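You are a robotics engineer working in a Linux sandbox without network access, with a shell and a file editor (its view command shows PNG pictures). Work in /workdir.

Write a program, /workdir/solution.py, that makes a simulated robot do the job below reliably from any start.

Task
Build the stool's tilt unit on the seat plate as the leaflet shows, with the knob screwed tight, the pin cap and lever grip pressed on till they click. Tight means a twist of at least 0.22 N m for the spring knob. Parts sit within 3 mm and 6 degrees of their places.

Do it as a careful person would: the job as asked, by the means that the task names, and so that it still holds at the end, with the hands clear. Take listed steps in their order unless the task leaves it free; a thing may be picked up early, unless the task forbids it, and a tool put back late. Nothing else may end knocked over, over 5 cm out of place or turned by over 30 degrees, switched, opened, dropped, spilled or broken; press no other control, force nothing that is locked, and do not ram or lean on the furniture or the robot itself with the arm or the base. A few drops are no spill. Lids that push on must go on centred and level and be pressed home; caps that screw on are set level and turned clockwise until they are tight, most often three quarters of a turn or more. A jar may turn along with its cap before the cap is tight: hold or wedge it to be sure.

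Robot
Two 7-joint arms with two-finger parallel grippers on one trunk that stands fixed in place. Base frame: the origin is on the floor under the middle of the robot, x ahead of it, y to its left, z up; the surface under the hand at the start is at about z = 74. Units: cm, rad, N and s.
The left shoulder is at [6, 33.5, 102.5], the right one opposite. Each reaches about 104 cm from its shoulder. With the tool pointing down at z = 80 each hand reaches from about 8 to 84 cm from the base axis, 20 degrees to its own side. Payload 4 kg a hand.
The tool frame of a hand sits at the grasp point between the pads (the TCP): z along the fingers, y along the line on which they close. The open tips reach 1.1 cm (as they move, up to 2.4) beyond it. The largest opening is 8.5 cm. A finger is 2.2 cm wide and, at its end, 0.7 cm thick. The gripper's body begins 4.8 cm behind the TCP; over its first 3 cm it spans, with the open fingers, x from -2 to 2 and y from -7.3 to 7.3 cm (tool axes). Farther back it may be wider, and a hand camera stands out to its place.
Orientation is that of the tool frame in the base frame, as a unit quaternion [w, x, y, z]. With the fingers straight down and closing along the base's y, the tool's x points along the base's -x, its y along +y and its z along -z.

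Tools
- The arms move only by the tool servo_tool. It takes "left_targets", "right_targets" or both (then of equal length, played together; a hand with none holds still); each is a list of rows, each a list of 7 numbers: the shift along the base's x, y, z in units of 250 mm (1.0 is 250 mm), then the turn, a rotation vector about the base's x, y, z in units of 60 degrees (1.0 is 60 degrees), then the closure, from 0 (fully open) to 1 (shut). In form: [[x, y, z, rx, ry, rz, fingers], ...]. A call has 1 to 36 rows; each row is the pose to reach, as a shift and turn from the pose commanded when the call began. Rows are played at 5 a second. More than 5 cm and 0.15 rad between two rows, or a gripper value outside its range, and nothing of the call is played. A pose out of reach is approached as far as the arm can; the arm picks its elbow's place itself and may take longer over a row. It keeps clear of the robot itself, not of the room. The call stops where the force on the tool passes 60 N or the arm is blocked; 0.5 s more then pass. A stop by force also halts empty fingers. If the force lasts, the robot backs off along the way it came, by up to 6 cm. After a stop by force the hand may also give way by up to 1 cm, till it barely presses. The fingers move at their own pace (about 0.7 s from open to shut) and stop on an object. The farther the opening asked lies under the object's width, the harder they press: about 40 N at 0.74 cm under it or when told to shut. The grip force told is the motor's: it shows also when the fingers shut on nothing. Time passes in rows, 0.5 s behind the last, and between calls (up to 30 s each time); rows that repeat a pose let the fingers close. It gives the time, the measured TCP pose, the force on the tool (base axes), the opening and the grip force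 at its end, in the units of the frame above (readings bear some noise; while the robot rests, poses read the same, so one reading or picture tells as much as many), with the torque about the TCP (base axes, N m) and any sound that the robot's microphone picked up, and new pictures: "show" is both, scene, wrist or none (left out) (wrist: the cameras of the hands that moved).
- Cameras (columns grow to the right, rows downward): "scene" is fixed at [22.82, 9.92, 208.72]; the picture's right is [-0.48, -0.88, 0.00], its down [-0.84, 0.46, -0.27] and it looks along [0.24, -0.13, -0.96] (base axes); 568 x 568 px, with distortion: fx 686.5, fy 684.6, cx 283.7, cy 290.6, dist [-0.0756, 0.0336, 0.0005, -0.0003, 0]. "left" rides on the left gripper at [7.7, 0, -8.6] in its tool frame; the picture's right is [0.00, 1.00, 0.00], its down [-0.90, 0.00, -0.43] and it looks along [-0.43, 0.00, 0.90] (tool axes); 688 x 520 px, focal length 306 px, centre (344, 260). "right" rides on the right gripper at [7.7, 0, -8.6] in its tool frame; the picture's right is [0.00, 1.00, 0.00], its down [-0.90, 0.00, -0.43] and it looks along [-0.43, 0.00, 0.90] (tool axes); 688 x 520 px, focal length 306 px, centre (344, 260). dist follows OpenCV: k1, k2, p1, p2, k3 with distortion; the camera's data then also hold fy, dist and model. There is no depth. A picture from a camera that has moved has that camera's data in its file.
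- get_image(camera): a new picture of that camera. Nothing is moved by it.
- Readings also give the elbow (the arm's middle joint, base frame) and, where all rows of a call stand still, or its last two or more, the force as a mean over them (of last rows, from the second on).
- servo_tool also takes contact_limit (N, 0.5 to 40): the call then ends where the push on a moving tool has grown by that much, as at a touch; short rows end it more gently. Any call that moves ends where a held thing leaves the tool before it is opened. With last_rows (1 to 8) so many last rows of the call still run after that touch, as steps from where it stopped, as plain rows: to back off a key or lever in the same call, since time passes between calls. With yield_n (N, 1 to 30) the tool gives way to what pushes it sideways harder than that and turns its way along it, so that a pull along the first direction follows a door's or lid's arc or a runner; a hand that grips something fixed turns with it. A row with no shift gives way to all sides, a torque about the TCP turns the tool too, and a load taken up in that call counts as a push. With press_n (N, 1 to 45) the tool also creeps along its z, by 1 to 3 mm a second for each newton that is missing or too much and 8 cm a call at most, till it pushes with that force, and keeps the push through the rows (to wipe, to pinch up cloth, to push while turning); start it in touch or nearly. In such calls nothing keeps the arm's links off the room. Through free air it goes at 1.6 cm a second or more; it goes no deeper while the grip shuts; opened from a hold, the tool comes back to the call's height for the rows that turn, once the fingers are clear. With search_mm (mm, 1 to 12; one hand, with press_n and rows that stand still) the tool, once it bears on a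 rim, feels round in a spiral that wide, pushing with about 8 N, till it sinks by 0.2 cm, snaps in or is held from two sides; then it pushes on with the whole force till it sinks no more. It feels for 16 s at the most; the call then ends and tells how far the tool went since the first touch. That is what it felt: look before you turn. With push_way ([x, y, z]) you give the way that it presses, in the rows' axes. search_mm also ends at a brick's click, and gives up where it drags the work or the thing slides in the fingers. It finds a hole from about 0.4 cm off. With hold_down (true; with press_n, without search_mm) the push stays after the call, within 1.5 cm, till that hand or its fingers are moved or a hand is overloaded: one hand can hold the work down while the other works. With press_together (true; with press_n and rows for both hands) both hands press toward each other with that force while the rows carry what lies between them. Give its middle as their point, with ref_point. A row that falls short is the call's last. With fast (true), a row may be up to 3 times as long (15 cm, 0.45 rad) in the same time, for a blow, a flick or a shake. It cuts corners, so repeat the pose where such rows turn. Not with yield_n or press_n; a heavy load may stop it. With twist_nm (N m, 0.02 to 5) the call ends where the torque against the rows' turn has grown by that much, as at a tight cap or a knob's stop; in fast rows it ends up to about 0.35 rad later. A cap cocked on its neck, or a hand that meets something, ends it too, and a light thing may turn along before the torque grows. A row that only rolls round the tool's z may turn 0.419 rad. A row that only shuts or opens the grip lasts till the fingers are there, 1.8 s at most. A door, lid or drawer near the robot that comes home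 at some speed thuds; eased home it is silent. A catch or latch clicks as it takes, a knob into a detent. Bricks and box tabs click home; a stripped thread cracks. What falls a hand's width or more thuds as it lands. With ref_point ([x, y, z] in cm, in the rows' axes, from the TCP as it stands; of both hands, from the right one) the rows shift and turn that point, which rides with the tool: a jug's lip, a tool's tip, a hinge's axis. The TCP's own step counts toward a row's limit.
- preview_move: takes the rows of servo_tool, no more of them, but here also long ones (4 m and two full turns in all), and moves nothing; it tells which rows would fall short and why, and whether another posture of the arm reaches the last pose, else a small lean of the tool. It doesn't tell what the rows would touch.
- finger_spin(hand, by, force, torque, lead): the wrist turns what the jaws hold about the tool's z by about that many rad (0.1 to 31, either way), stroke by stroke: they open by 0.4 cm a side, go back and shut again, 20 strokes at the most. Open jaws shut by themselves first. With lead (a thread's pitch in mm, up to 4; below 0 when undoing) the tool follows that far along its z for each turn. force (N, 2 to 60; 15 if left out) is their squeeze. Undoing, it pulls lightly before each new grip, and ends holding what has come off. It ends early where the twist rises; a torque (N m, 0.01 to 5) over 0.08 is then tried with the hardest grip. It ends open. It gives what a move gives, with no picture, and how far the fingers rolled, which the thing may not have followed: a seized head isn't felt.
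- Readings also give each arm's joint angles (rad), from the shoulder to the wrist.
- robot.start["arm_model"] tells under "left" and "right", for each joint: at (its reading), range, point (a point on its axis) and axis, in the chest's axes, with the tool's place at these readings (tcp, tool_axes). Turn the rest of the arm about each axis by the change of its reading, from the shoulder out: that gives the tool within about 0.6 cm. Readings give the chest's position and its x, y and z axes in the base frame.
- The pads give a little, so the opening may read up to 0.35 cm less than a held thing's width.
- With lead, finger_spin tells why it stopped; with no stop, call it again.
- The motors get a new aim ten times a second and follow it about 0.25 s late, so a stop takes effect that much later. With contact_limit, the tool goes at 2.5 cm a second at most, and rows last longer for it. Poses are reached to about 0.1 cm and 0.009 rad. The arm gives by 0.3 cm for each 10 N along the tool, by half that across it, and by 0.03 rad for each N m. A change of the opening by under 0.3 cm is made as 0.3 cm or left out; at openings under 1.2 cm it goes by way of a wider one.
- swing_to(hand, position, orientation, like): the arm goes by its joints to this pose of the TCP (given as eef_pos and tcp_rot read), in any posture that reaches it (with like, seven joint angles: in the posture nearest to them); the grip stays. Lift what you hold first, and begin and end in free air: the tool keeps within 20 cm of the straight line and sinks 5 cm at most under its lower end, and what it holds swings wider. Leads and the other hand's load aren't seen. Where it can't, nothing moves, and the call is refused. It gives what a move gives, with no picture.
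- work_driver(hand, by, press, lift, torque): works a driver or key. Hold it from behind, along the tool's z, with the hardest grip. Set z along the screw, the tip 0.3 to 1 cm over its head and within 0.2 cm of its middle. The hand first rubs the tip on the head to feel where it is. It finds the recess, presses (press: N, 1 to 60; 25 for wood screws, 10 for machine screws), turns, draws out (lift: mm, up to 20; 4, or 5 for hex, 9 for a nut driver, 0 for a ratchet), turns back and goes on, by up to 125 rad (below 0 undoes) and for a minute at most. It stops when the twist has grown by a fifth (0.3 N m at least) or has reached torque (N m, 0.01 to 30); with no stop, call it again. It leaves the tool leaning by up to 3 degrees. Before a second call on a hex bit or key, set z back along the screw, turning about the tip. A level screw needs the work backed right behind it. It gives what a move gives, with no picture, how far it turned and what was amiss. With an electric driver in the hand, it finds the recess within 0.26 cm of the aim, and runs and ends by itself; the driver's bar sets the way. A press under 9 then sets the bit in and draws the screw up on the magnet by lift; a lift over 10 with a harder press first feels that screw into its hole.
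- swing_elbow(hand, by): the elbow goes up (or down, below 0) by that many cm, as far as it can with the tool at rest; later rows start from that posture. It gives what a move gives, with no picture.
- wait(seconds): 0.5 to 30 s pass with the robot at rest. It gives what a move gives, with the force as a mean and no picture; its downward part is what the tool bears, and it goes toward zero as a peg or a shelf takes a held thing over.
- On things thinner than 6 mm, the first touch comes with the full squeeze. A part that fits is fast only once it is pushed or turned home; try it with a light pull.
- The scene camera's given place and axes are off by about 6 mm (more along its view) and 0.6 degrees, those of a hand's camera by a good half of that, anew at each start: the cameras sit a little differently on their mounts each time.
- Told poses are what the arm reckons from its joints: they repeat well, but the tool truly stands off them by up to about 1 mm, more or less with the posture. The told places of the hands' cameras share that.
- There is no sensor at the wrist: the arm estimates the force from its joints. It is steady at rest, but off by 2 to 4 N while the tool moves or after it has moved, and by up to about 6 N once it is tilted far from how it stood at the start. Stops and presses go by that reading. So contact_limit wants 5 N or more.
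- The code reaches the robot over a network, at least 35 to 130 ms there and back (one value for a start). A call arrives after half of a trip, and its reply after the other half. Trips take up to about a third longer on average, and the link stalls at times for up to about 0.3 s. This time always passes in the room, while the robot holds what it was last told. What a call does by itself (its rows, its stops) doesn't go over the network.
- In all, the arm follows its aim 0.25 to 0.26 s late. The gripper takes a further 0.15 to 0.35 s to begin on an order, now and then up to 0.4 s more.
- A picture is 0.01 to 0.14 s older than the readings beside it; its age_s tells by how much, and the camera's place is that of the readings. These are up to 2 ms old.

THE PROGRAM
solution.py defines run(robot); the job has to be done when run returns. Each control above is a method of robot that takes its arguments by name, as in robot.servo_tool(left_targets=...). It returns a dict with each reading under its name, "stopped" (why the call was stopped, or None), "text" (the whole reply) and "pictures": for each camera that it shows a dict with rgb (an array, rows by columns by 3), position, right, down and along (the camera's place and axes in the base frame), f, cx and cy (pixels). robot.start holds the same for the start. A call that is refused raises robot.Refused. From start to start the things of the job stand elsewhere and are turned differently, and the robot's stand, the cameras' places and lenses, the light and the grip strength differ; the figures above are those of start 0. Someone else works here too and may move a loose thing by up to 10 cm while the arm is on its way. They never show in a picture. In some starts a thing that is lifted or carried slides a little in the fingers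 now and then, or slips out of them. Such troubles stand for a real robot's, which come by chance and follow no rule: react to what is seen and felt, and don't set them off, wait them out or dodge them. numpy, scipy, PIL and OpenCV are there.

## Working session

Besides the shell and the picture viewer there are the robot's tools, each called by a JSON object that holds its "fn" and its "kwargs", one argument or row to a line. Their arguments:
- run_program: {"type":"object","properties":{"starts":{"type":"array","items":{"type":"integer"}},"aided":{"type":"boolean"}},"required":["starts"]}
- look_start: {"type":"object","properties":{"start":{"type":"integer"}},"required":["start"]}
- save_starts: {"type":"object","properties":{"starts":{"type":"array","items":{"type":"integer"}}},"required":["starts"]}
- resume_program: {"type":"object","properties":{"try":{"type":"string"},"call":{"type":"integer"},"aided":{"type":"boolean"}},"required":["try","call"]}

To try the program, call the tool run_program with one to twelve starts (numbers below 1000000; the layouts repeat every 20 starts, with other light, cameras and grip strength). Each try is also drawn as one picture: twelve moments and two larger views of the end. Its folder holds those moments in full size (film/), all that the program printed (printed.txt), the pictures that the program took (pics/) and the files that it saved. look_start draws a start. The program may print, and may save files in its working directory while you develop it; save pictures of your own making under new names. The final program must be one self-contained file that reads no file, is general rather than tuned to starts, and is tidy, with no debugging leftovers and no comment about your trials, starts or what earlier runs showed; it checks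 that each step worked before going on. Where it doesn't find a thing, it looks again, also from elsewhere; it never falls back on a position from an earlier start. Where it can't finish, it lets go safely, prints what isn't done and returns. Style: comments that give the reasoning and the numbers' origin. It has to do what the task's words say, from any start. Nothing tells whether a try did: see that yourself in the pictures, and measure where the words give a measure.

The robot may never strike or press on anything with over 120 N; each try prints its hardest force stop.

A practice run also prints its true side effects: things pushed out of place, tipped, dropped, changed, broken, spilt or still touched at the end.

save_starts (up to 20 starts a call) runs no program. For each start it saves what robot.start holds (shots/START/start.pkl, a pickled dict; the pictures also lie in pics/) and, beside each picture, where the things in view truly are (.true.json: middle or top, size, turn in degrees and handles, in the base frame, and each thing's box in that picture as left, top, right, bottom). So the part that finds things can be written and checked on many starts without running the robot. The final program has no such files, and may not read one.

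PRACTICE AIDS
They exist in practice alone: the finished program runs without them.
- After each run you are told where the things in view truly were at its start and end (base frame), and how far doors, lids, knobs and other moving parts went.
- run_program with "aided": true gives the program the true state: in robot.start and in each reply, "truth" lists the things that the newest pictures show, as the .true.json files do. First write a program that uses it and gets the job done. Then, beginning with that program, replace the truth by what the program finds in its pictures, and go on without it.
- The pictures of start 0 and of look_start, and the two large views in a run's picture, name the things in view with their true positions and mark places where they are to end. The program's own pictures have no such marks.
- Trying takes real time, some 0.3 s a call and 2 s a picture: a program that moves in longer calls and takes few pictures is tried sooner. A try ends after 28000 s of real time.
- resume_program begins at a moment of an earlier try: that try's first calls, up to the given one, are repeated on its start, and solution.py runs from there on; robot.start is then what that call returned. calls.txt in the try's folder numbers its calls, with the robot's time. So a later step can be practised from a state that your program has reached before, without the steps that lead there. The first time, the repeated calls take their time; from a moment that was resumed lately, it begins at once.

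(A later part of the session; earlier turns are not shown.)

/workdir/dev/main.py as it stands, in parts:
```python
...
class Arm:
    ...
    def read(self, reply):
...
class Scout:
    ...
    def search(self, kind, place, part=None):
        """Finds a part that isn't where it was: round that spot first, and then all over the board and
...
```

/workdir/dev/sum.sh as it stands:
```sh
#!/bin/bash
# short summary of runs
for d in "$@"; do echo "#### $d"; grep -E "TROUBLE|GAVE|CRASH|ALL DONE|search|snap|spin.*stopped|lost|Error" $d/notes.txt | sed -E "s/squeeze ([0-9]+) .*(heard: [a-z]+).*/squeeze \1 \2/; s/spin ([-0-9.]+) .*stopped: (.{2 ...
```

{"fn": "run_program", "kwargs": {
  "starts": [43,44,47,48,49,51,53,54,55,56,58,46]
}}

```text
start 43: the program ran to its end; ended at 1336 s after 539 calls; force stops 0; side effects: none; picture: runs/027_start43/film.png
truly, at the start (base frame, cm): rubber stop middle [44.5, 12.5, 74.5], turned 66.0 degrees; rubber stop middle [47.2, 1.2, 75.4], turned -62.0 degrees; rubber stop middle [44.6, 4.9, 75.0], turned -84.0 degrees; rocker housing middle [60.2, 21.3, 76.4], turned -90.0 degrees; pivot pin middle [75.6, 17.7, 76.8], turned 0.0 degrees; lift sleeve middle [63.2, -17.2, 76.9], turned -90.0 degrees; spring seat middle [67.9, -24.2, 75.6], turned 137.0 degrees; coil spring middle [48.8, -12.0, 76.9], turned 6.0 degrees; spring disc middle [78.2, -19.7, 76.0], turned -90.0 degrees; lever rod middle [50.7, -23.7, 76.8], turned -180.0 degrees; pin cap middle [56.1, -28.9, 76.8], turned 0.0 degrees; spring knob middle [82.8, -29.5, 76.2], turned 26.0 degrees; lever grip middle [56.1, -19.6, 76.8], turned 0.0 degrees; seat plate middle [64.7, -3.7, 80.3], turned -90.0 degrees; tilt kit board middle [75.7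, -3.7, 75.4], turned -90.0 degrees; orange t-shirt middle [66.8, -53.4, 76.4], its own corners (two of the hem, then the upper outer ends) [[48.0, -53.8, 74.2], [64.3, -50.7, 74.1], [56.7, -44.9, 74.1], [66.2, -65.3, 76.5]], the middle of its top edge [66.2, -49.4, 78.8], 21% lying open
truly, at the end (base frame, cm): rubber stop middle [51.1, -13.6, 77.7], turned -147.0 degrees; rocker housing middle [43.8, -15.4, 78.4], turned -89.0 degrees; pivot pin middle [44.2, -15.3, 78.4], turned 2.0 degrees; lift sleeve middle [47.8, -15.3, 80.2], turned 103.0 degrees; spring seat middle [37.5, -15.4, 79.4], turned 131.0 degrees; coil spring middle [37.1, -15.5, 81.5], turned -136.0 degrees; spring disc middle [36.8, -15.5, 83.6], turned -133.0 degrees; lever rod middle [51.0, -23.3, 79.3], turned 6.0 degrees; pin cap middle [44.3, -19.2, 78.4], turned 2.0 degrees; spring knob middle [36.4, -15.5, 85.0], turned -88.0 degrees; lever grip middle [52.1, -27.3, 76.3], turned 62.0 degrees; seat plate middle [43.8, -15.3, 80.9], turned -89.0 degrees; orange t-shirt middle [66.8, -53.4, 76.4], its own corners (two of the hem, then the upper outer ends) [[48.0, -53.8, 74.2], [64.3, -50.7, 74.1], [56.7, -44.9, 74.1], [66.2, -65.3, 76.5]], the middle of its top edge [66.2, -49.4, 78.8], 21% lying open

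start 44: the program ran to its end; ended at 1165 s after 416 calls; force stops 0; side effects: none; picture: runs/027_start44/film.png
truly, at the start (base frame, cm): rubber stop middle [43.2, -7.3, 74.5], turned -43.0 degrees; rubber stop middle [49.5, 16.0, 75.4], turned -38.0 degrees; rubber stop middle [77.5, 28.4, 75.0], turned -5.0 degrees; rocker housing middle [60.2, 21.3, 76.4], turned -90.0 degrees; pivot pin middle [75.6, 17.7, 76.8], turned 0.0 degrees; lift sleeve middle [80.7, -26.9, 76.9], turned -116.0 degrees; spring seat middle [70.3, -25.3, 75.6], turned 53.0 degrees; coil spring middle [83.6, -38.0, 75.5], turned -170.0 degrees; spring disc middle [78.2, -19.7, 76.0], turned -90.0 degrees; lever rod middle [50.7, -23.7, 76.8], turned -180.0 degrees; pin cap middle [56.1, -28.9, 76.8], turned 0.0 degrees; spring knob middle [75.2, -32.2, 76.2], turned -36.0 degrees; lever grip middle [56.1, -19.6, 76.8], turned 0.0 degrees; seat plate middle [64.7, -3.7, 80.3], turned -90.0 degrees; tilt kit board middle [75.7, -3.7, 75.4], turned -90.0 degrees; orange t-shirt middle [66.8, -53.4, 76.4], its own corners (two of the hem, then the upper outer ends) [[48.0, -53.8, 74.2], [64.3, -50.7, 74.1], [56.7, -44.9, 74.1], [66.2, -65.3, 76.5]], the middle of its top edge [66.2, -49.4, 78.8], 21% lying open
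truly, at the end (base frame, cm): rubber stop middle [71.6, -2.5, 75.8], turned -165.0 degrees; rocker housing middle [64.5, -3.9, 77.8], turned -91.0 degrees; pivot pin middle [65.0, -3.9, 77.8], turned 0.0 degrees; lift sleeve middle [68.8, -3.9, 78.9], turned -35.0 degrees; spring seat middle [58.5, -3.7, 80.0], turned -79.0 degrees; spring disc middle [58.5, -3.7, 84.2], turned -47.0 degrees; lever rod middle [71.8, -9.4, 77.7], turned 173.0 degrees; pin cap middle [64.9, -7.7, 77.8], turned 0.0 degrees; spring knob middle [58.5, -3.8, 85.7], turned 1.0 degrees; lever grip middle [71.9, -16.5, 77.5], turned 7.0 degrees; orange t-shirt middle [66.8, -53.4, 76.4], its own corners (two of the hem, then the upper outer ends) [[48.0, -53.8, 74.2], [64.3, -50.7, 74.1], [56.7, -44.9, 74.1], [66.2, -65.3, 76.5]], the middle of its top edge [66.2, -49.4, 78.8], 21% lying open

start 47: the program ran to its end; ended at 1400 s after 493 calls; force stops 0; side effects: none; picture: runs/027_start47/film.png
truly, at the start (base frame, cm): rubber stop middle [50.8, 13.4, 75.4], turned -4.0 degrees; rubber stop middle [62.2, 15.4, 75.4], turned -90.0 degrees; rubber stop middle [68.2, 15.4, 75.4], turned -90.0 degrees; rocker housing middle [63.7, 24.9, 76.4], turned -90.0 degrees; pivot pin middle [79.1, 21.3, 76.8], turned 0.0 degrees; lift sleeve middle [50.0, 5.3, 76.9], turned 167.0 degrees; spring seat middle [62.3, -32.0, 75.3], turned -55.0 degrees; coil spring middle [49.7, -10.4, 76.9], turned 124.0 degrees; spring disc middle [81.7, -16.1, 76.0], turned -90.0 degrees; lever rod middle [54.2, -20.1, 76.8], turned -180.0 degrees; pin cap middle [59.6, -25.3, 76.8], turned 0.0 degrees; spring knob middle [84.6, -26.0, 76.2], turned -76.0 degrees; lever grip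 middle [59.6, -16.0, 76.8], turned 0.0 degrees; seat plate middle [68.2, -0.1, 80.3], turned -90.0 degrees; orange t-shirt middle [70.3, -49.9, 76.4], its own corners (two of the hem, then the upper outer ends) [[51.5, -50.3, 74.2], [67.8, -47.2, 74.1], [60.3, -41.3, 74.1], [69.7, -61.8, 76.5]], the middle of its top edge [69.7, -45.8, 78.8], 21% lying open
truly, at the end (base frame, cm): rocker housing middle [68.1, 0.0, 77.8], turned -90.0 degrees; pivot pin middle [68.6, -0.1, 77.8], turned 0.0 degrees; lift sleeve middle [72.4, -0.1, 78.9], turned -99.0 degrees; spring seat middle [62.2, 0.0, 80.0], turned 12.0 degrees; coil spring middle [62.2, 0.1, 82.1], turned -110.0 degrees; lever rod middle [75.4, -5.5, 77.7], turned 173.0 degrees; pin cap middle [68.6, -4.0, 77.8], turned 0.0 degrees; spring knob middle [62.1, 0.0, 85.7], turned -29.0 degrees; lever grip middle [75.4, -12.6, 77.5], turned 5.0 degrees; orange t-shirt middle [70.3, -49.9, 76.4], its own corners (two of the hem, then the upper outer ends) [[51.5, -50.3, 74.2], [67.8, -47.2, 74.1], [60.3, -41.3, 74.1], [69.7, -61.8, 76.5]], the middle of its top edge [69.7, -45.8, 78.8], 21% lying open

start 48: the program ran to its end; ended at 1242 s after 458 calls; force stops 0; side effects: none; picture: runs/027_start48/film.png
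truly, at the start (base frame, cm): rubber stop middle [51.8, 0.8, 75.4], turned 16.0 degrees; rubber stop middle [52.3, 26.8, 75.4], turned -55.0 degrees; rubber stop middle [77.4, 37.6, 75.4], turned 106.0 degrees; rocker housing middle [66.0, 30.8, 76.4], turned -33.0 degrees; pivot pin middle [79.1, 28.3, 76.8], turned 0.0 degrees; lift sleeve middle [66.7, -6.6, 76.9], turned -90.0 degrees; spring seat middle [57.5, -24.5, 75.5], turned -27.0 degrees; coil spring middle [66.3, -17.5, 76.9], turned -139.0 degrees; spring disc middle [81.7, -9.1, 76.0], turned -90.0 degrees; lever rod middle [54.2, -13.1, 76.8], turned -180.0 degrees; pin cap middle [59.6, -18.3, 76.8], turned 0.0 degrees; spring knob middle [89.1, -22.1, 76.2], turned 179.0 degrees; lever grip middle [59.6, -9.0, 76.8], turned 0.0 degrees; orange t-shirt middle [70.3, -42.8, 76.4], its own corners (two of the hem, then the upper outer ends) [[51.5, -43.2, 74.2], [67.8, -40.1, 74.1], [60.3, -34.2, 74.1], [69.7, -54.7, 76.5]], the middle of its top edge [69.7, -38.8, 78.8], 21% lying open; seat plate middle [68.2, 6.9, 80.3], turned -90.0 degrees
truly, at the end (base frame, cm): rocker housing middle [68.0, 7.0, 77.8], turned -89.0 degrees; pivot pin middle [68.4, 7.0, 77.8], turned -179.0 degrees; lift sleeve middle [72.3, 7.0, 78.9], turned -133.0 degrees; spring seat middle [61.9, 7.0, 80.0], turned 87.0 degrees; lever rod middle [75.3, 1.6, 77.7], turned 7.0 degrees; pin cap middle [68.5, 3.1, 77.8], turned 1.0 degrees; spring knob middle [61.9, 6.9, 85.7], turned -29.0 degrees; lever grip middle [75.2, -5.5, 77.5], turned 5.0 degrees; orange t-shirt middle [70.3, -42.8, 76.4], its own corners (two of the hem, then the upper outer ends) [[51.5, -43.2, 74.2], [67.8, -40.1, 74.1], [60.3, -34.2,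 74.1], [69.7, -54.7, 76.5]], the middle of its top edge [69.7, -38.8, 78.8], 21% lying open

start 49: the program ran to its end; ended at 1265 s after 495 calls; force stops 1, the hardest at 60 N; side effects: none; picture: runs/027_start49/film.png
truly, at the start (base frame, cm): rubber stop middle [69.4, 15.0, 75.4], turned 77.0 degrees; rubber stop middle [79.7, 25.4, 75.4], turned -164.0 degrees; rubber stop middle [49.6, 15.5, 75.4], turned -145.0 degrees; rocker housing middle [57.9, 21.6, 76.4], turned -137.0 degrees; pivot pin middle [75.6, 17.7, 76.8], turned 0.0 degrees; lift sleeve middle [79.1, -31.5, 76.9], turned -166.0 degrees; spring seat middle [63.2, -24.2, 75.6], turned -90.0 degrees; coil spring middle [53.3, -38.1, 75.5], turned 176.0 degrees; spring disc middle [78.2, -19.7, 76.0], turned -90.0 degrees; lever rod middle [50.7, -23.7, 76.8], turned -180.0 degrees; pin cap middle [56.1, -28.9, 76.8], turned 0.0 degrees; spring knob middle [71.8, -28.0, 76.2], turned -15.0 degrees; lever grip middle [56.1, -19.6, 76.8], turned 0.0 degrees; seat plate middle [64.7, -3.7, 80.3], turned -90.0 degrees; tilt kit board middle [75.7, -3.7, 75.4], turned -90.0 degrees; orange t-shirt middle [66.8, -53.4, 76.4], its own corners (two of the hem, then the upper outer ends) [[48.0, -53.8, 74.2], [64.3, -50.7, 74.1], [56.7, -44.9, 74.1], [66.2, -65.3, 76.5]], the middle of its top edge [66.2, -49.4, 78.8], 21% lying open
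truly, at the end (base frame, cm): rocker housing middle [64.4, -4.2, 77.8], turned -93.0 degrees; pivot pin middle [64.8, -4.3, 77.8], turned -3.0 degrees; lift sleeve middle [68.7, -4.4, 78.9], turned -57.0 degrees; spring seat middle [58.4, -3.9, 80.0], turned -139.0 degrees; coil spring middle [58.4, -4.0, 82.1], turned -123.0 degrees; spring disc middle [58.4, -3.9, 84.2], turned -7.0 degrees; lever rod middle [71.4, -10.0, 77.7], turned 170.0 degrees; pin cap middle [64.6, -8.2, 77.8], turned -3.0 degrees; spring knob middle [58.4, -3.9, 85.7], turned 67.0 degrees; lever grip middle [71.1, -17.0, 77.5], turned 5.0 degrees; orange t-shirt middle [66.8, -53.4, 76.4], its own corners (two of the hem, then the upper outer ends) [[48.0, -53.8, 74.2], [64.3, -50.7, 74.1], [56.7, -44.9, 74.1], [66.2, -65.3, 76.5]], the middle of its top edge [66.2, -49.4, 78.8], 21% lying open

start 51: the program ran to its end; ended at 1936 s after 690 calls; force stops 0; side effects: none; picture: runs/027_start51/film.png
truly, at the start (base frame, cm): rubber stop middle [51.1, -7.9, 75.4], turned 83.0 degrees; rubber stop middle [51.3, 10.5, 75.4], turned 89.0 degrees; rubber stop middle [87.5, 25.6, 75.4], turned -27.0 degrees; rocker housing middle [63.7, 24.9, 76.4], turned -90.0 degrees; pivot pin middle [79.1, 21.3, 76.8], turned 0.0 degrees; lift sleeve middle [66.7, -13.6, 76.9], turned -90.0 degrees; spring seat middle [72.2, -20.2, 75.6], turned 25.0 degrees; coil spring middle [66.7, -27.6, 76.9], turned -90.0 degrees; spring disc middle [81.7, -16.1, 76.0], turned -90.0 degrees; lever rod middle [54.2, -20.1, 76.8], turned -180.0 degrees; pin cap middle [59.6, -25.3, 76.8], turned 0.0 degrees; spring knob middle [79.6, -31.9, 76.0], turned -77.0 degrees; lever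 grip middle [59.6, -16.0, 76.8], turned 0.0 degrees; seat plate middle [68.2, -0.1, 80.3], turned -90.0 degrees
truly, at the end (base frame, cm): rocker housing middle [67.6, -0.9, 77.8], turned -94.0 degrees; pivot pin middle [68.1, -0.9, 77.8], turned -4.0 degrees; lift sleeve middle [71.9, -1.2, 78.9], turned 41.0 degrees; spring seat middle [61.7, -0.4, 80.0], turned 58.0 degrees; coil spring middle [61.7, -0.5, 82.1], turned 165.0 degrees; lever rod middle [74.5, -6.7, 78.3], turned 110.0 degrees; pin cap middle [67.8, -4.8, 77.8], turned -4.0 degrees; spring knob middle [61.6, -0.4, 85.7], turned -74.0 degrees; lever grip middle [73.7, -14.0, 75.8], turned 8.0 degrees; orange t-shirt middle [70.3, -49.9, 76.4], its own corners (two of the hem, then the upper outer ends) [[51.5, -50.3, 74.2], [67.8, -47.2, 74.1], [60.3, -41.3, 74.1], [69.7, -61.8, 76.5]], the middle of its top edge [69.7, -45.8, 78.8], 21% lying open

start 53: the program ran to its end; ended at 1496 s after 569 calls; force stops 0; side effects: none; picture: runs/027_start53/film.png
truly, at the start (base frame, cm): rubber stop middle [46.2, 22.1, 75.4], turned -140.0 degrees; rubber stop middle [51.1, -5.7, 75.4], turned -19.0 degrees; rubber stop middle [44.9, 6.4, 74.9], turned 77.0 degrees; rocker housing middle [56.5, 31.0, 76.4], turned 114.0 degrees; pivot pin middle [75.6, 24.8, 76.8], turned 0.0 degrees; lift sleeve middle [46.5, 13.6, 76.9], turned 86.0 degrees; spring seat middle [68.2, -20.5, 75.6], turned -127.0 degrees; coil spring middle [63.2, -24.1, 76.9], turned -90.0 degrees; spring disc middle [78.2, -12.6, 76.0], turned -90.0 degrees; lever rod middle [50.7, -16.6, 76.8], turned -180.0 degrees; pin cap middle [56.1, -21.8, 76.8], turned 0.0 degrees; spring knob middle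 [79.3, -23.3, 76.2], turned -179.0 degrees; lever grip middle [56.1, -12.5, 76.8], turned 0.0 degrees; seat plate middle [64.7, 3.4, 80.3], turned -90.0 degrees; orange t-shirt middle [66.8, -46.4, 76.4], its own corners (two of the hem, then the upper outer ends) [[48.0, -46.7, 74.2], [64.3, -43.7, 74.1], [56.7, -37.8, 74.1], [66.2, -58.3, 76.5]], the middle of its top edge [66.2, -42.3, 78.8], 21% lying open; tilt kit board middle [75.7, 3.4, 75.4], turned -90.0 degrees
truly, at the end (base frame, cm): rocker housing middle [64.6, 3.3, 77.8], turned -89.0 degrees; pivot pin middle [65.0, 3.3, 77.8], turned 0.0 degrees; lift sleeve middle [68.9, 3.4, 78.9], turned -163.0 degrees; spring seat middle [58.6, 3.3, 80.0], turned -127.0 degrees; coil spring middle [58.6, 3.3, 82.1], turned -107.0 degrees; lever rod middle [71.9, -2.0, 77.7], turned 174.0 degrees; pin cap middle [65.1, -0.6, 77.8], turned 1.0 degrees; spring knob middle [58.6, 3.3, 85.7], turned 1.0 degrees; lever grip middle [72.0, -9.1, 77.5], turned 8.0 degrees; orange t-shirt middle [66.8, -46.4, 76.4], its own corners (two of the hem, then the upper outer ends) [[48.0, -46.7, 74.2], [64.3, -43.7, 74.1], [56.7, -37.8, 74.1], [66.2, -58.3, 76.5]], the middle of its top edge [66.2, -42.3, 78.8], 21% lying open

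start 54: the program ran to its end; ended at 1161 s after 419 calls; force stops 0; side effects: none; picture: runs/027_start54/film.png
truly, at the start (base frame, cm): rubber stop middle [53.0, 20.2, 75.4], turned 71.0 degrees; rubber stop middle [50.0, 7.4, 75.4], turned 70.0 degrees; rubber stop middle [74.4, 16.3, 75.4], turned -31.0 degrees; rocker housing middle [63.7, 24.9, 76.4], turned -90.0 degrees; pivot pin middle [79.1, 21.3, 76.8], turned 0.0 degrees; lift sleeve middle [61.7, -31.0, 76.9], turned 84.0 degrees; spring seat middle [68.9, -24.9, 75.6], turned 134.0 degrees; coil spring middle [49.9, -4.5, 76.9], turned 50.0 degrees; spring disc middle [81.7, -16.1, 76.0], turned -90.0 degrees; lever rod middle [54.2, -20.1, 76.8], turned -180.0 degrees; pin cap middle [59.6, -25.3, 76.8], turned 0.0 degrees; spring knob middle [87.1, -29.0, 76.2], turned -69.0 degrees; lever grip middle [59.6, -16.0, 76.8], turned 0.0 degrees; seat plate middle [68.2, -0.1, 80.3], turned -90.0 degrees; orange t-shirt middle [70.3, -49.9, 76.4], its own corners (two of the hem, then the upper outer ends) [[51.5, -50.3, 74.2], [67.8, -47.2, 74.1], [60.3, -41.3, 74.1], [69.7, -61.8, 76.5]], the middle of its top edge [69.7, -45.8, 78.8], 21% lying open
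truly, at the end (base frame, cm): rocker housing middle [68.2, -0.2, 77.8], turned -90.0 degrees; pivot pin middle [68.6, -0.2, 77.8], turned 0.0 degrees; lift sleeve middle [72.5, -0.2, 78.9], turned 119.0 degrees; spring seat middle [62.2, -0.2, 80.0], turned -147.0 degrees; coil spring middle [62.2, -0.2, 82.1], turned -135.0 degrees; lever rod middle [75.5, -5.6, 77.7], turned 173.0 degrees; pin cap middle [68.6, -4.0, 77.8], turned 0.0 degrees; spring knob middle [62.2, -0.1, 85.7], turned 77.0 degrees; lever grip middle [75.5, -12.7, 77.5], turned 7.0 degrees; orange t-shirt middle [70.3, -49.9, 76.4], its own corners (two of the hem, then the upper outer ends) [[51.5, -50.3, 74.2], [67.8, -47.2, 74.1], [60.3, -41.3, 74.1], [69.7, -61.8, 76.5]], the middle of its top edge [69.7, -45.8, 78.8], 21% lying open

start 55: the program ran to its end; ended at 1151 s after 426 calls; force stops 0; side effects: none; picture: runs/027_start55/film.png
truly, at the start (base frame, cm): rubber stop middle [50.6, 17.1, 75.4], turned -136.0 degrees; rubber stop middle [72.0, 38.6, 75.0], turned -137.0 degrees; rubber stop middle [50.0, 30.2, 75.4], turned -11.0 degrees; rocker housing middle [63.7, 31.9, 76.4], turned -90.0 degrees; pivot pin middle [79.1, 28.3, 76.8], turned 0.0 degrees; lift sleeve middle [51.5, -2.5, 76.9], turned 147.0 degrees; spring seat middle [64.8, -20.9, 75.6], turned -14.0 degrees; coil spring middle [80.7, -19.2, 76.9], turned -115.0 degrees; spring disc middle [81.7, -9.1, 76.0], turned -90.0 degrees; lever rod middle [54.2, -13.1, 76.8], turned -180.0 degrees; pin cap middle [59.6, -18.3, 76.8], turned 0.0 degrees; spring knob middle [89.4, -23.0, 76.2], turned 128.0 degrees; lever grip middle [59.6, -9.0, 76.8], turned 0.0 degrees; orange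 t-shirt middle [70.3, -42.8, 76.4], its own corners (two of the hem, then the upper outer ends) [[51.5, -43.2, 74.2], [67.8, -40.1, 74.1], [60.3, -34.2, 74.1], [69.7, -54.7, 76.5]], the middle of its top edge [69.7, -38.8, 78.8], 21% lying open; seat plate middle [68.2, 6.9, 80.3], turned -90.0 degrees
truly, at the end (base frame, cm): rocker housing middle [67.9, 7.0, 77.8], turned -90.0 degrees; pivot pin middle [68.4, 7.1, 77.8], turned -180.0 degrees; lift sleeve middle [72.3, 7.0, 78.9], turned -108.0 degrees; spring seat middle [61.9, 7.1, 80.0], turned -106.0 degrees; lever rod middle [75.2, 1.7, 77.7], turned 7.0 degrees; pin cap middle [68.4, 3.2, 77.8], turned 1.0 degrees; spring knob middle [61.9, 7.0, 85.7], turned 164.0 degrees; lever grip middle [75.1, -5.4, 77.5], turned 6.0 degrees; orange t-shirt middle [70.3, -42.8, 76.4], its own corners (two of the hem, then the upper outer ends) [[51.5, -43.2, 74.2], [67.8, -40.1, 74.1], [60.3, -34.2, 74.1], [69.7, -54.7, 76.5]], the middle of its top edge [69.7, -38.8, 78.8], 21% lying open

start 56: the program ran to its end; ended at 1491 s after 534 calls; force stops 0; side effects: none; picture: runs/027_start56/film.png
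truly, at the start (base frame, cm): rubber stop middle [47.4, 0.8, 75.4], turned 174.0 degrees; rubber stop middle [81.8, 28.4, 74.7], turned 119.0 degrees; rubber stop middle [50.8, -13.2, 75.4], turned -114.0 degrees; rocker housing middle [51.4, 22.5, 76.4], turned 62.0 degrees; pivot pin middle [75.6, 17.7, 76.8], turned 0.0 degrees; lift sleeve middle [69.2, -28.1, 76.9], turned -138.0 degrees; spring seat middle [47.1, -33.8, 75.6], turned 137.0 degrees; coil spring middle [70.3, -22.1, 76.9], turned 133.0 degrees; spring disc middle [78.2, -19.7, 76.0], turned -90.0 degrees; lever rod middle [50.7, -23.7, 76.8], turned -180.0 degrees; pin cap middle [56.1, -28.9, 76.8], turned 0.0 degrees; spring knob middle [83.4, -35.4, 76.0], turned 28.0 degrees; lever grip middle [56.1, -19.6, 76.8], turned 0.0 degrees; orange t-shirt middle [66.8, -53.4, 76.4], its own corners (two of the hem, then the upper outer ends) [[48.0, -53.8, 74.2], [64.3, -50.7, 74.1], [56.7, -44.9, 74.1], [66.2, -65.3, 76.5]], the middle of its top edge [66.2, -49.4, 78.8], 21% lying open; seat plate middle [64.7, -3.7, 80.3], turned -90.0 degrees; tilt kit board middle [75.7, -3.7, 75.4], turned -90.0 degrees
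truly, at the end (base frame, cm): rocker housing middle [64.8, -3.7, 77.8], turned -91.0 degrees; pivot pin middle [65.2, -3.8, 77.8], turned 179.0 degrees; lift sleeve middle [69.1, -3.7, 78.9], turned -131.0 degrees; spring seat middle [58.8, -3.7, 80.0], turned -150.0 degrees; coil spring middle [58.8, -3.7, 82.1], turned -37.0 degrees; lever rod middle [72.0, -9.2, 77.7], turned 172.0 degrees; pin cap middle [65.2, -7.6, 77.8], turned -1.0 degrees; spring knob middle [58.7, -3.6, 85.7], turned -45.0 degrees; lever grip middle [71.9, -16.3, 77.5], turned 6.0 degrees; orange t-shirt middle [66.8, -53.4, 76.4], its own corners (two of the hem, then the upper outer ends) [[48.0, -53.8, 74.2], [64.3, -50.7, 74.1], [56.7, -44.9, 74.1], [66.2, -65.3, 76.5]], the middle of its top edge [66.2, -49.4, 78.8], 21% lying open

start 58: the program ran to its end; ended at 1523 s after 567 calls; force stops 0; side effects: none; picture: runs/027_start58/film.png
truly, at the start (base frame, cm): rubber stop middle [51.8, 7.7, 75.4], turned -50.0 degrees; rubber stop middle [48.1, 16.5, 74.5], turned 13.0 degrees; rubber stop middle [50.4, 22.8, 75.4], turned -53.0 degrees; rocker housing middle [63.7, 24.9, 76.4], turned -90.0 degrees; pivot pin middle [79.1, 21.3, 76.8], turned 0.0 degrees; lift sleeve middle [68.7, -24.7, 76.9], turned 158.0 degrees; spring seat middle [72.5, -19.4, 75.6], turned -103.0 degrees; coil spring middle [57.3, -30.7, 76.9], turned -175.0 degrees; spring disc middle [81.7, -16.1, 76.0], turned -90.0 degrees; lever rod middle [54.2, -20.1, 76.8], turned -180.0 degrees; pin cap middle [59.6, -25.3, 76.8], turned 0.0 degrees; spring knob middle [86.1, -29.8, 76.2], turned 75.0 degrees; lever grip middle [59.6, -16.0, 76.8], turned 0.0 degrees; seat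 plate middle [68.2, -0.1, 80.3], turned -90.0 degrees; orange t-shirt middle [70.3, -49.9, 76.4], its own corners (two of the hem, then the upper outer ends) [[51.5, -50.3, 74.2], [67.8, -47.2, 74.1], [60.3, -41.3, 74.1], [69.7, -61.8, 76.5]], the middle of its top edge [69.7, -45.8, 78.8], 21% lying open
truly, at the end (base frame, cm): rocker housing middle [68.3, 0.2, 77.8], turned -88.0 degrees; pivot pin middle [68.8, 0.1, 77.8], turned -178.0 degrees; lift sleeve middle [72.6, 0.3, 78.9], turned -145.0 degrees; spring seat middle [62.3, 0.0, 80.0], turned -171.0 degrees; coil spring middle [62.3, 0.1, 82.1], turned 166.0 degrees; lever rod middle [75.8, -5.0, 77.7], turned 175.0 degrees; pin cap middle [68.9, -3.7, 77.8], turned 2.0 degrees; spring knob middle [62.3, 0.0, 85.7], turned 96.0 degrees; lever grip middle [76.1, -12.1, 77.5], turned 8.0 degrees; orange t-shirt middle [70.3, -49.9, 76.4], its own corners (two of the hem, then the upper outer ends) [[51.5, -50.3, 74.2], [67.8, -47.2, 74.1], [60.3, -41.3, 74.1], [69.7, -61.8, 76.5]], the middle of its top edge [69.7, -45.8, 78.8], 21% lying open

start 46: the program ran to its end; ended at 1253 s after 482 calls; force stops 0; side effects: none; picture: runs/027_start46/film.png
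truly, at the start (base frame, cm): rubber stop middle [53.9, 12.6, 75.4], turned -134.0 degrees; rubber stop middle [50.2, -1.4, 75.4], turned 133.0 degrees; rubber stop middle [55.1, 3.0, 75.4], turned -157.0 degrees; rocker housing middle [61.3, 21.1, 76.4], turned 107.0 degrees; pivot pin middle [79.1, 14.2, 76.8], turned 0.0 degrees; lift sleeve middle [66.7, -20.7, 76.9], turned -90.0 degrees; spring seat middle [66.7, -27.7, 75.6], turned -90.0 degrees; coil spring middle [73.8, -29.9, 76.9], turned 66.0 degrees; spring disc middle [81.7, -23.2, 76.0], turned -90.0 degrees; lever rod middle [54.2, -27.2, 76.8], turned -180.0 degrees; pin cap middle [59.6, -32.4, 76.8], turned 0.0 degrees; spring knob middle [83.9, -32.0, 76.2], turned 86.0 degrees; lever grip middle [59.6, -23.1, 76.8], turned 0.0 degrees; seat plate middle [68.2, -7.2, 80.3], turned -90.0 degrees; orange t-shirt middle [70.3, -57.0, 76.4], its own corners (two of the hem, then the upper outer ends) [[51.5, -57.3, 74.2], [67.8, -54.3, 74.1], [60.3, -48.4, 74.1], [69.7, -68.9, 76.5]], the middle of its top edge [69.7, -52.9, 78.8], 21% lying open; tilt kit board middle [79.2, -7.2, 75.4], turned -90.0 degrees
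truly, at the end (base frame, cm): rubber stop middle [77.4, -7.4, 75.8], turned 86.0 degrees; rocker housing middle [70.6, -10.1, 77.8], turned -81.0 degrees; pivot pin middle [71.1, -10.0, 77.8], turned 10.0 degrees; lift sleeve middle [74.9, -9.4, 78.9], turned 71.0 degrees; spring seat middle [64.7, -11.0, 80.0], turned -105.0 degrees; coil spring middle [64.7, -11.0, 82.1], turned 103.0 degrees; spring disc middle [64.7, -11.0, 84.2], turned 70.0 degrees; lever rod middle [78.7, -14.2, 77.7], turned 17.0 degrees; pin cap middle [71.7, -13.8, 77.8], turned 10.0 degrees; spring knob middle [64.7, -11.1, 85.7], turned 96.0 degrees; lever grip middle [79.9, -21.2, 77.5], turned 13.0 degrees; orange t-shirt middle [70.3, -57.0, 76.4], its own corners (two of the hem, then the upper outer ends) [[51.5, -57.3, 74.2], [67.8, -54.3, 74.1], [60.3, -48.4, 74.1], [69.7, -68.9, 76.5]], the middle of its top edge [69.7, -52.9, 78.8], 21% lying open
```

```bash
cd /workdir && W=170 bash dev/sum.sh runs/027_start{43,46,51,49}
```

```text
#### runs/027_start43
[117 484s] search stop 0.8 [ 0.03 -0.11 -0.57] [-0. -0.  1.] 
[214 753s] squeeze 25 heard: snap
[337 1101s] TROUBLE the disc does not go in [[], []] 
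[360 1176s] search disc 0.67 [-0.26 -0.03 -0.88] [-0.42  0.    0.91] 
[405 1302s] search knob 0.56 [0.23 0.01 0.1 ] [ 0. -0.  1.] 
[428 2135s] spin 0.28 the twist at the wri
[477 2283s] lost <o477>
[478 2295s] TROUBLE the unit is not where it stood [[], []] 
[498 2406s] TROUBLE the unit is nowhere to be seen [[], []] 
[508 2428s] TROUBLE the unit is nowhere to be seen [[], []] 
[518 2451s] TROUBLE the unit is nowhere to be seen [[], []] 
[528 2476s] TROUBLE the unit is nowhere to be seen [[], []] 
[538 2499s] TROUBLE the unit is nowhere to be seen [[], []] 
[538 2499s] GAVE UP the unit is nowhere to be seen 
#### runs/027_start46
[119 458s] lost <o119>
[120 459s] TROUBLE the unit is not where it stood [[], []] 
[143 511s] search housing 0.61 [-0.12 -0.12 -0.58] [-0.    0.01  1.  ] 
[223 766s] squeeze 30 heard: snap
[343 1091s] search knob 0.55 [-0.35  0.3  -2.03] [-0.  0.  1.] 
[352 1115s] TROUBLE the knob slipped out of the fingers [[], ['stopped in row 6 (right hand): the held thing left the tool; the commanded pose is now the measured one']] 
[370 1167s] search knob 0.55 [-1.82  2.   -5.55] [0. 0. 1.] 
[393 2130s] spin 0.57 the twist at the wri
[470 2557s] squeeze 30 heard: snap
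[480 2602s] ALL DONE 
#### runs/027_start51
[59 293s] search stop 0.71 [ 3.92 -3.71  0.01] [-0. -0.  1.] 
[198 650s] squeeze 20 heard: snap
[302 936s] search knob 0.48 [-0.16  0.07  0.2 ] [ 0.01 -0.43  0.9 ] 
[328 1010s] search knob 0.49 [ 0.1   0.06 -0.22] [-0. -0.  1.] 
[352 1987s] spin 0.58 the twist at the wri
[432 2205s] TROUBLE the grip did not click [[], []] 
[449 2259s] search grip 0.63 [ 0.27 -0.5  -0.93] [-0.03  0.89  0.46] 
[488 2360s] TROUBLE the grip does not sit in its place [[], []] 
[507 2401s] search grip 0.67 [-7.63 -0.43 -1.77] [-0.16  0.99 -0.  ] 
[519 2430s] search grip 0.67 [-7.62 -0.42 -1.76] [-0.16  0.99  0.  ] 
[538 2486s] lost <o538>
[539 2489s] TROUBLE the unit is not where it stood [[], []] 
[563 2572s] search grip 0.73 [ 0.16 -0.   -0.03] [-0.16  0.99  0.  ] 
[597 2680s] TROUBLE the grip does not sit in its place [[], []] 
[616 2735s] search grip 0.58 [-0.65 -0.02 -1.77] [-0.15  0.99 -0.  ] 
[635 2786s] lost <o635>
[636 2789s] TROUBLE the unit is not where it stood [[], []] 
[660 2851s] search grip 0.68 [-0.02  0.06 -0.03] [-0.15  0.99 -0.  ] 
[679 2909s] lost <o679>
[680 2916s] TROUBLE the unit is not where it stood [[], []] 
[680 2916s] GAVE UP the unit is not where it stood 
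#### runs/027_start49
[183 613s] squeeze 20 heard: snap
[249 822s] search spring 0.44 [ 0.02  0.01 -0.  ] [0.08 1.   0.  ] 
[272 877s] TROUBLE it found no way there; nothing moved [[], []] 
[310 998s] TROUBLE the knob can't be made out between the fingers [[], []] 
[335 1081s] search knob 0.35 [ 5.37  0.51 -1.29] [-0.   -0.25  0.97] 
[354 1127s] search knob 0.55 [ 5.35  0.75 -1.69] [-0.07 -0.09 -0.99] 
[366 1167s] search knob 0.52 [ 5.41  0.57 -1.35] [ 0. -0.  1.] 
[374 1182s] TROUBLE the knob slipped out of the fingers [[], []] 
[392 1222s] search knob 0.52 [-0.02 -0.09 -1.57] [ 0. -0.  1.] 
[415 2093s] spin 0.5 the twist at the wri
[482 2299s] squeeze 20 heard: snap
[492 2359s] ALL DONE 
```

```bash
cd /workdir && W=150 bash dev/sum.sh runs/027_start{44,47,48,53,54,55,56,58} | grep -vE "snap|spin"
```

```text
#### runs/027_start44
[113 465s] search stop 0.74 [-0.01  0.02 -0.58] [-0. -0.  1.] 
[414 2252s] ALL DONE 
#### runs/027_start47
[127 462s] TROUBLE the housing slipped out of the fingers [['stopped in row 6 (left hand): the held thing left the tool; the commanded pose is now the
[145 492s] search housing 0.84 [-0.75  3.   -4.12] [0. 0. 1.] 
[240 784s] TROUBLE the sleeve slipped out of the fingers [[], ['stopped in row 7 (right hand): the held thing left the tool; the commanded pose is now
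[258 818s] search sleeve 0.62 [-1.81  0.62 -2.49] [-0. -0.  1.] 
[290 892s] search seat 0.69 [-0.01  0.   -0.  ] [-0.01 -0.35  0.94] 
[381 1140s] search knob 0.51 [-0.04  0.04  0.12] [-0. -0.  1.] 
[491 2308s] ALL DONE 
#### runs/027_start48
[178 600s] search cap 0.63 [ 0.04 -0.09  0.08] [-0.03  1.    0.  ] 
[248 824s] search seat 0.76 [0.08 0.   0.08] [-0.01 -0.43  0.9 ] 
[339 1047s] search knob 0.51 [ 0.01 -0.18  0.04] [-0. -0.  1.] 
[456 2431s] ALL DONE 
#### runs/027_start53
[54 305s] search stop 0.68 [ 0.08 -0.01  0.04] [-0.65 -0.01  0.76] 
[335 1043s] search knob 0.57 [ 0.13 -0.01 -0.05] [ 0. -0.  1.] 
[382 1978s] TROUBLE the rod can't be made out between the fingers [[], []] 
[407 2046s] search rod 0.73 [0.11 0.08 0.11] [-0.01  1.    0.  ] 
[461 2293s] TROUBLE the rod does not go in [[], []] 
[486 2361s] search rod 0.69 [0.   0.2  0.04] [-0.02  1.   -0.01] 
[567 2692s] ALL DONE 
#### runs/027_start54
[306 963s] search knob 0.55 [ 0.01  0.04 -0.02] [-0.  0.  1.] 
[417 2141s] ALL DONE 
#### runs/027_start55
[55 299s] search stop 0.73 [-0.04 -0.17  0.16] [-0.01  0.67  0.75] 
[232 759s] search seat 0.73 [-0.13  0.15 -0.32] [-0. -0.  1.] 
[323 965s] search knob 0.52 [-0.04 -0.08  0.13] [-0.  0.  1.] 
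[424 2148s] ALL DONE 
#### runs/027_start56
[55 316s] search stop 0.66 [-0.05 -0.03  0.01] [-0.07  0.24  0.97] 
[187 634s] search cap 0.73 [ 0.07 -0.02  0.  ] [0.01 1.   0.  ] 
[208 673s] search cap 0.72 [ 0.1  -0.05  0.05] [0. 1. 0.] 
[229 712s] search cap 0.71 [ 0.1  -0.02 -0.01] [-0.  1. -0.] 
[254 775s] search cap 0.62 [-0.18  0.06 -0.03] [0.01 1.   0.  ] 
[389 1180s] search knob 0.48 [-0.06  0.04  0.12] [ 0.01 -0.43  0.9 ] 
[405 1231s] search knob 0.46 [-0.01 -0.02  0.  ] [ 0.01 -0.43  0.9 ] 
[432 1307s] search knob 0.54 [ 0.06  0.1  -0.  ] [ 0. -0.  1.] 
[532 2551s] ALL DONE 
#### runs/027_start58
[296 958s] search knob 0.46 [-0.13  0.02  0.  ] [-0. -0.  1.] 
[323 1035s] search knob 0.52 [ 0.07 -0.03 -0.  ] [-0.  0.  1.] 
[407 2210s] TROUBLE the rod does not go in [[], []] 
[432 2271s] search rod 0.67 [-0.28  0.03 -0.48] [0.01 1.   0.  ] 
[470 2373s] TROUBLE the rod does not sit in its place [[], []] 
[489 2419s] search rod 0.39 [ 0.01 -0.01  0.12] [-0.05  1.   -0.01] 
[508 2454s] search rod 0.57 [ 0.21  0.15 -0.19] [-0.03  1.   -0.01] 
[519 2490s] search rod 0.51 [ 0.05  0.1  -0.01] [-0.03  1.   -0.  ] 
[565 2837s] ALL DONE 
```

```bash
cd /workdir && grep -vE "\] (held) " runs/027_start43/notes.txt | awk -F'[[ ]' '$2>=425 && $2<=480' | cut -c1-230; cat > dev/calls.py <<'E'
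import re,sys
d,a,b=sys.argv[1],int(sys.argv[2]),int(sys.argv[3])
for blk in open(d+'/log.txt').read().split('## ')[1:]:
    n=int(blk.split()[0])
    if a<=n<=b:
        head=blk.split('\n')[0]; g=lambda k:(re.search(k+r': (.*)',blk) or [0,''])[1]
        hs=[h for h in('left','right') if h+'_targets' in head or f"'{h}'" in head]
        if 'get_image' in head: print(n,'pic',hs); continue
        head=re.sub(r"'orientation.*\} ","",head); head=re.sub(r'(\.\d\d)\d+',r'\1',head).replace("servo_tool ","").replace("_targets","").replace("'","").replace(' stopped=None','')
        print(head[:170],*[f"\n      {g(h+'_eef_pos')} F{g(h+'_wrist_force')} w{g(h+'_gripper_width')}"+(f" q{g(h+'_joint angles')}" if len(sys.argv)>4 else '') for h in hs],g('heard'), 'REFUSED' if 'REFUSED' in blk else '')
E
python dev/calls.py runs/027_start43 462 478 q
```

```text
[425 1375s] unit 0.85 1 [ 0.32 -0.07] -0.09 
[425 1375s] sight knob in hand [-0.02  0.04 -0.02] [-0.05  0.56 -0.  ] 0.41 short -0.02 <o425>
[426 1688s] spin 0.51 [-1.4 -2.   0.6] 6.64 ['fingers rolled: 17.977', 'strokes: 6'] 
[427 1945s] spin 0.32 [-3.  -1.7  0.9] 6.64 ['fingers rolled: 12.915', 'strokes: 5'] 
[428 2135s] spin 0.28 [-2.5 -0.9  0.8] 6.68 ['fingers rolled: 6.946', 'strokes: 5', 'stopped: the twist at the wrist rose to the torque asked for'] 
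[431 2146s] unit 0.64 1 [ 0.38 -0.08] -0.36 
[431 2146s] placed knob [ 0.01 -0.    0.04] 0.66 0.48 <o431>
[433 2150s] == STEP 11 lever rod 
[433 2150s] plan rod right 0.74 [-1.88  0.    1.67] [-0.98  0.    0.17] True 
[438 2160s] hover rod [ 0.02 -0.15 -0.03] 0.7 <o438>
[441 2166s] grip 0.76 0.78 38.9 [-1.8  0.3  2.7] 
[444 2173s] carried [-0.01  0.02  0.02] 0.1 [-0.01  1.13 -0.43  0.85  0.23  1.18 -1.85] 
[448 2189s] back [ 0.01  0.05 -0.  ] [ 2.4  0.6 -2.2] 
[449 2190s] unit 0.73 1 [ 0.34 -0.1 ] -0.17 
[449 2190s] sight rod in hand [-0.01 -0.07 -0.01] [0.02 0.61 0.16] 0.36 short 6.85 <o449>
[451 2193s] unit 0.84 1 [ 0.35 -0.2 ] -0.52 
[451 2193s] sight rod in hand [ 0.01 -0.01  0.01] [-0.02 -0.24 -0.11] 0.43 short 4.77 <o451>
[453 2199s] in 3.2 [-2.7 -0.9  0.2] None 0.76 [] 
[454 2199s] unit 0.84 1 [ 0.37 -0.17] -0.45 
[454 2200s] sight rod in hand [ 0.   -0.01  0.01] [0.02 0.04 0.17] 0.44 short 2.97 <o454>
[456 2212s] in 0 [-3.3 -7.3  0.9] None 0.76 [] 
[457 2213s] unit 0.76 1 [ 0.36 -0.17] -0.47 
[457 2213s] sight rod in hand [-1.63  0.01  0.44] [ -0.18 -16.12  -0.72] 0.64 short -1.47 <o457>
[459 2220s] unit 0.78 1 [ 0.38 -0.16] -0.35 
[459 2220s] sight rod in hand [0.11 0.01 0.29] [-0.02  0.1  -0.13] 0.63 short -0.83 <o459>
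[461 2230s] in 0 [ -4.3   0.9 -10.1] None 0.76 [] 
[462 2231s] unit 0.77 1 [ 0.34 -0.23] -1.14 
[462 2231s] sight rod in hand [ 0.17 -0.01  0.06] [ 0.01 -0.51  0.19] 0.5 short -0.47 <o462>
[464 2237s] unit 0.8 1 [ 0.18 -0.29] -1.48 
[464 2237s] sight rod in hand [ 0.02 -0.    0.05] [ 0.04 -0.78 -0.03] 0.53 short -0.33 <o464>
[466 2246s] in 0 [-2.1  0.6 -8.8] None 0.76 [] 
[467 2247s] unit 0.69 2 [ 0.22 -0.35] -2.28 
[467 2247s] sight rod in hand [ 0.02 -0.03  0.02] [ 0.02 -0.9   0.22] 0.58 short -0.39 <o467>
[469 2254s] unit 0.8 2 [ 0.08 -0.54] -3.73 
[469 2254s] sight rod in hand [0.01 0.01 0.02] [ 0.04 -0.82  0.07] 0.57 short -0.42 <o469>
[471 2263s] in 0 [ 0.2 -2.2 -9.3] None 0.76 [] 
[472 2265s] unit 0.54 3 [-0.02 -0.61] -4.45 
[472 2265s] sight rod in hand [ 0.03 -0.01  0.02] [ 0.06 -0.77 -0.04] 0.59 short -0.3 <o472>
[474 2272s] unit 0.59 3 [-0.11 -0.75] -5.35 
[474 2273s] sight rod in hand [-0.01  0.02 -0.  ] [ 0.03 -0.62  0.02] 0.59 short -0.42 <o474>
[476 2282s] in 0 [ -4.9   0.  -10.8] None 0.76 [] 
[477 2283s] unit 0.47 3 [-0.1  -0.76] -5.38 
[477 2283s] lost <o477>
[478 2295s] TROUBLE the unit is not where it stood [[], []] 
462 pic ['right']
463 {right: 4 rows to [-0.16, -0.43, -0.52, -0.16, 0.38, -0.15, 1.0]} 
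      [71.47, -12.27, 79.65] F[-2.9, 3.1, -6.4] w0.76 q[0.283, 1.216, -0.25, 0.593, 0.325, 1.396, -2.03]  
464 pic ['right']
465 {right: 4 rows to [-0.27, 0.37, 1.07, -1.32, -0.03, -1.13, 1.0]} 
      [71.31, -12.25, 80.51] F[-3.0, -1.0, -9.2] w0.76 q[0.307, 1.225, -0.23, 0.545, 0.333, 1.454, -2.047]  
466 {right: 3 rows to [-0.0, -0.08, -0.0, 0.0, 0.0, 0.0, 1.0], contact_limit: 8} 
      [71.24, -12.32, 80.38] F[-2.1, 0.6, -8.8] w0.76 q[0.304, 1.223, -0.23, 0.552, 0.332, 1.449, -2.051]  
467 pic ['right']
468 {right: 5 rows to [-0.05, -0.66, -0.53, -0.15, 0.15, -0.09, 1.0]} 
      [71.05, -12.63, 80.06] F[-2.3, 3.6, -7.8] w0.76 q[0.293, 1.213, -0.232, 0.585, 0.326, 1.424, -2.053]  
469 pic ['right']
470 {right: 4 rows to [-0.62, 0.45, 0.69, -1.81, 0.38, -1.85, 1.0]} 
      [70.72, -12.65, 80.85] F[-0.2, -2.8, -9.9] w0.76 q[0.319, 1.215, -0.208, 0.559, 0.339, 1.468, -2.093]  
471 {right: 3 rows to [-0.01, -0.17, 0.0, 0.0, 0.0, 0.0, 1.0], contact_limit: 8} 
      [70.68, -12.65, 80.8] F[0.2, -2.2, -9.3] w0.76 q[0.318, 1.213, -0.209, 0.564, 0.337, 1.464, -2.094]  
472 pic ['right']
473 {right: 4 rows to [0.05, -0.6, -0.27, -0.16, -0.31, -0.09, 1.0]} 
      [70.54, -12.9, 80.51] F[-3.5, 3.4, -7.8] w0.76 q[0.298, 1.208, -0.251, 0.59, 0.367, 1.447, -2.101]  
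474 pic ['right']
475 {right: 3 rows to [-0.07, 0.46, 0.55, -1.0, 0.4, -1.73, 1.0]} 
      [70.51, -12.76, 80.96] F[-4.8, -1.7, -11.8] w0.76 q[0.321, 1.23, -0.232, 0.527, 0.37, 1.506, -2.122]  
476 {right: 3 rows to [-0.02, -0.17, 0.0, 0.0, 0.0, 0.0, 1.0], contact_limit: 8} 
      [70.46, -12.83, 80.92] F[-4.9, 0.0, -10.8] w0.76 q[0.318, 1.225, -0.234, 0.538, 0.368, 1.499, -2.126]  
477 pic ['right']
478 {right: 13 rows to [-0.63, -6.15, 0.0, 0.0, 0.0, 0.0, 1.0], contact_limit: 15} 
      [69.86, -18.77, 81.24] F[-3.5, 4.9, -11.1] w0.8 q[0.22, 1.127, -0.225, 0.75, 0.363, 1.379, -2.1]  
```

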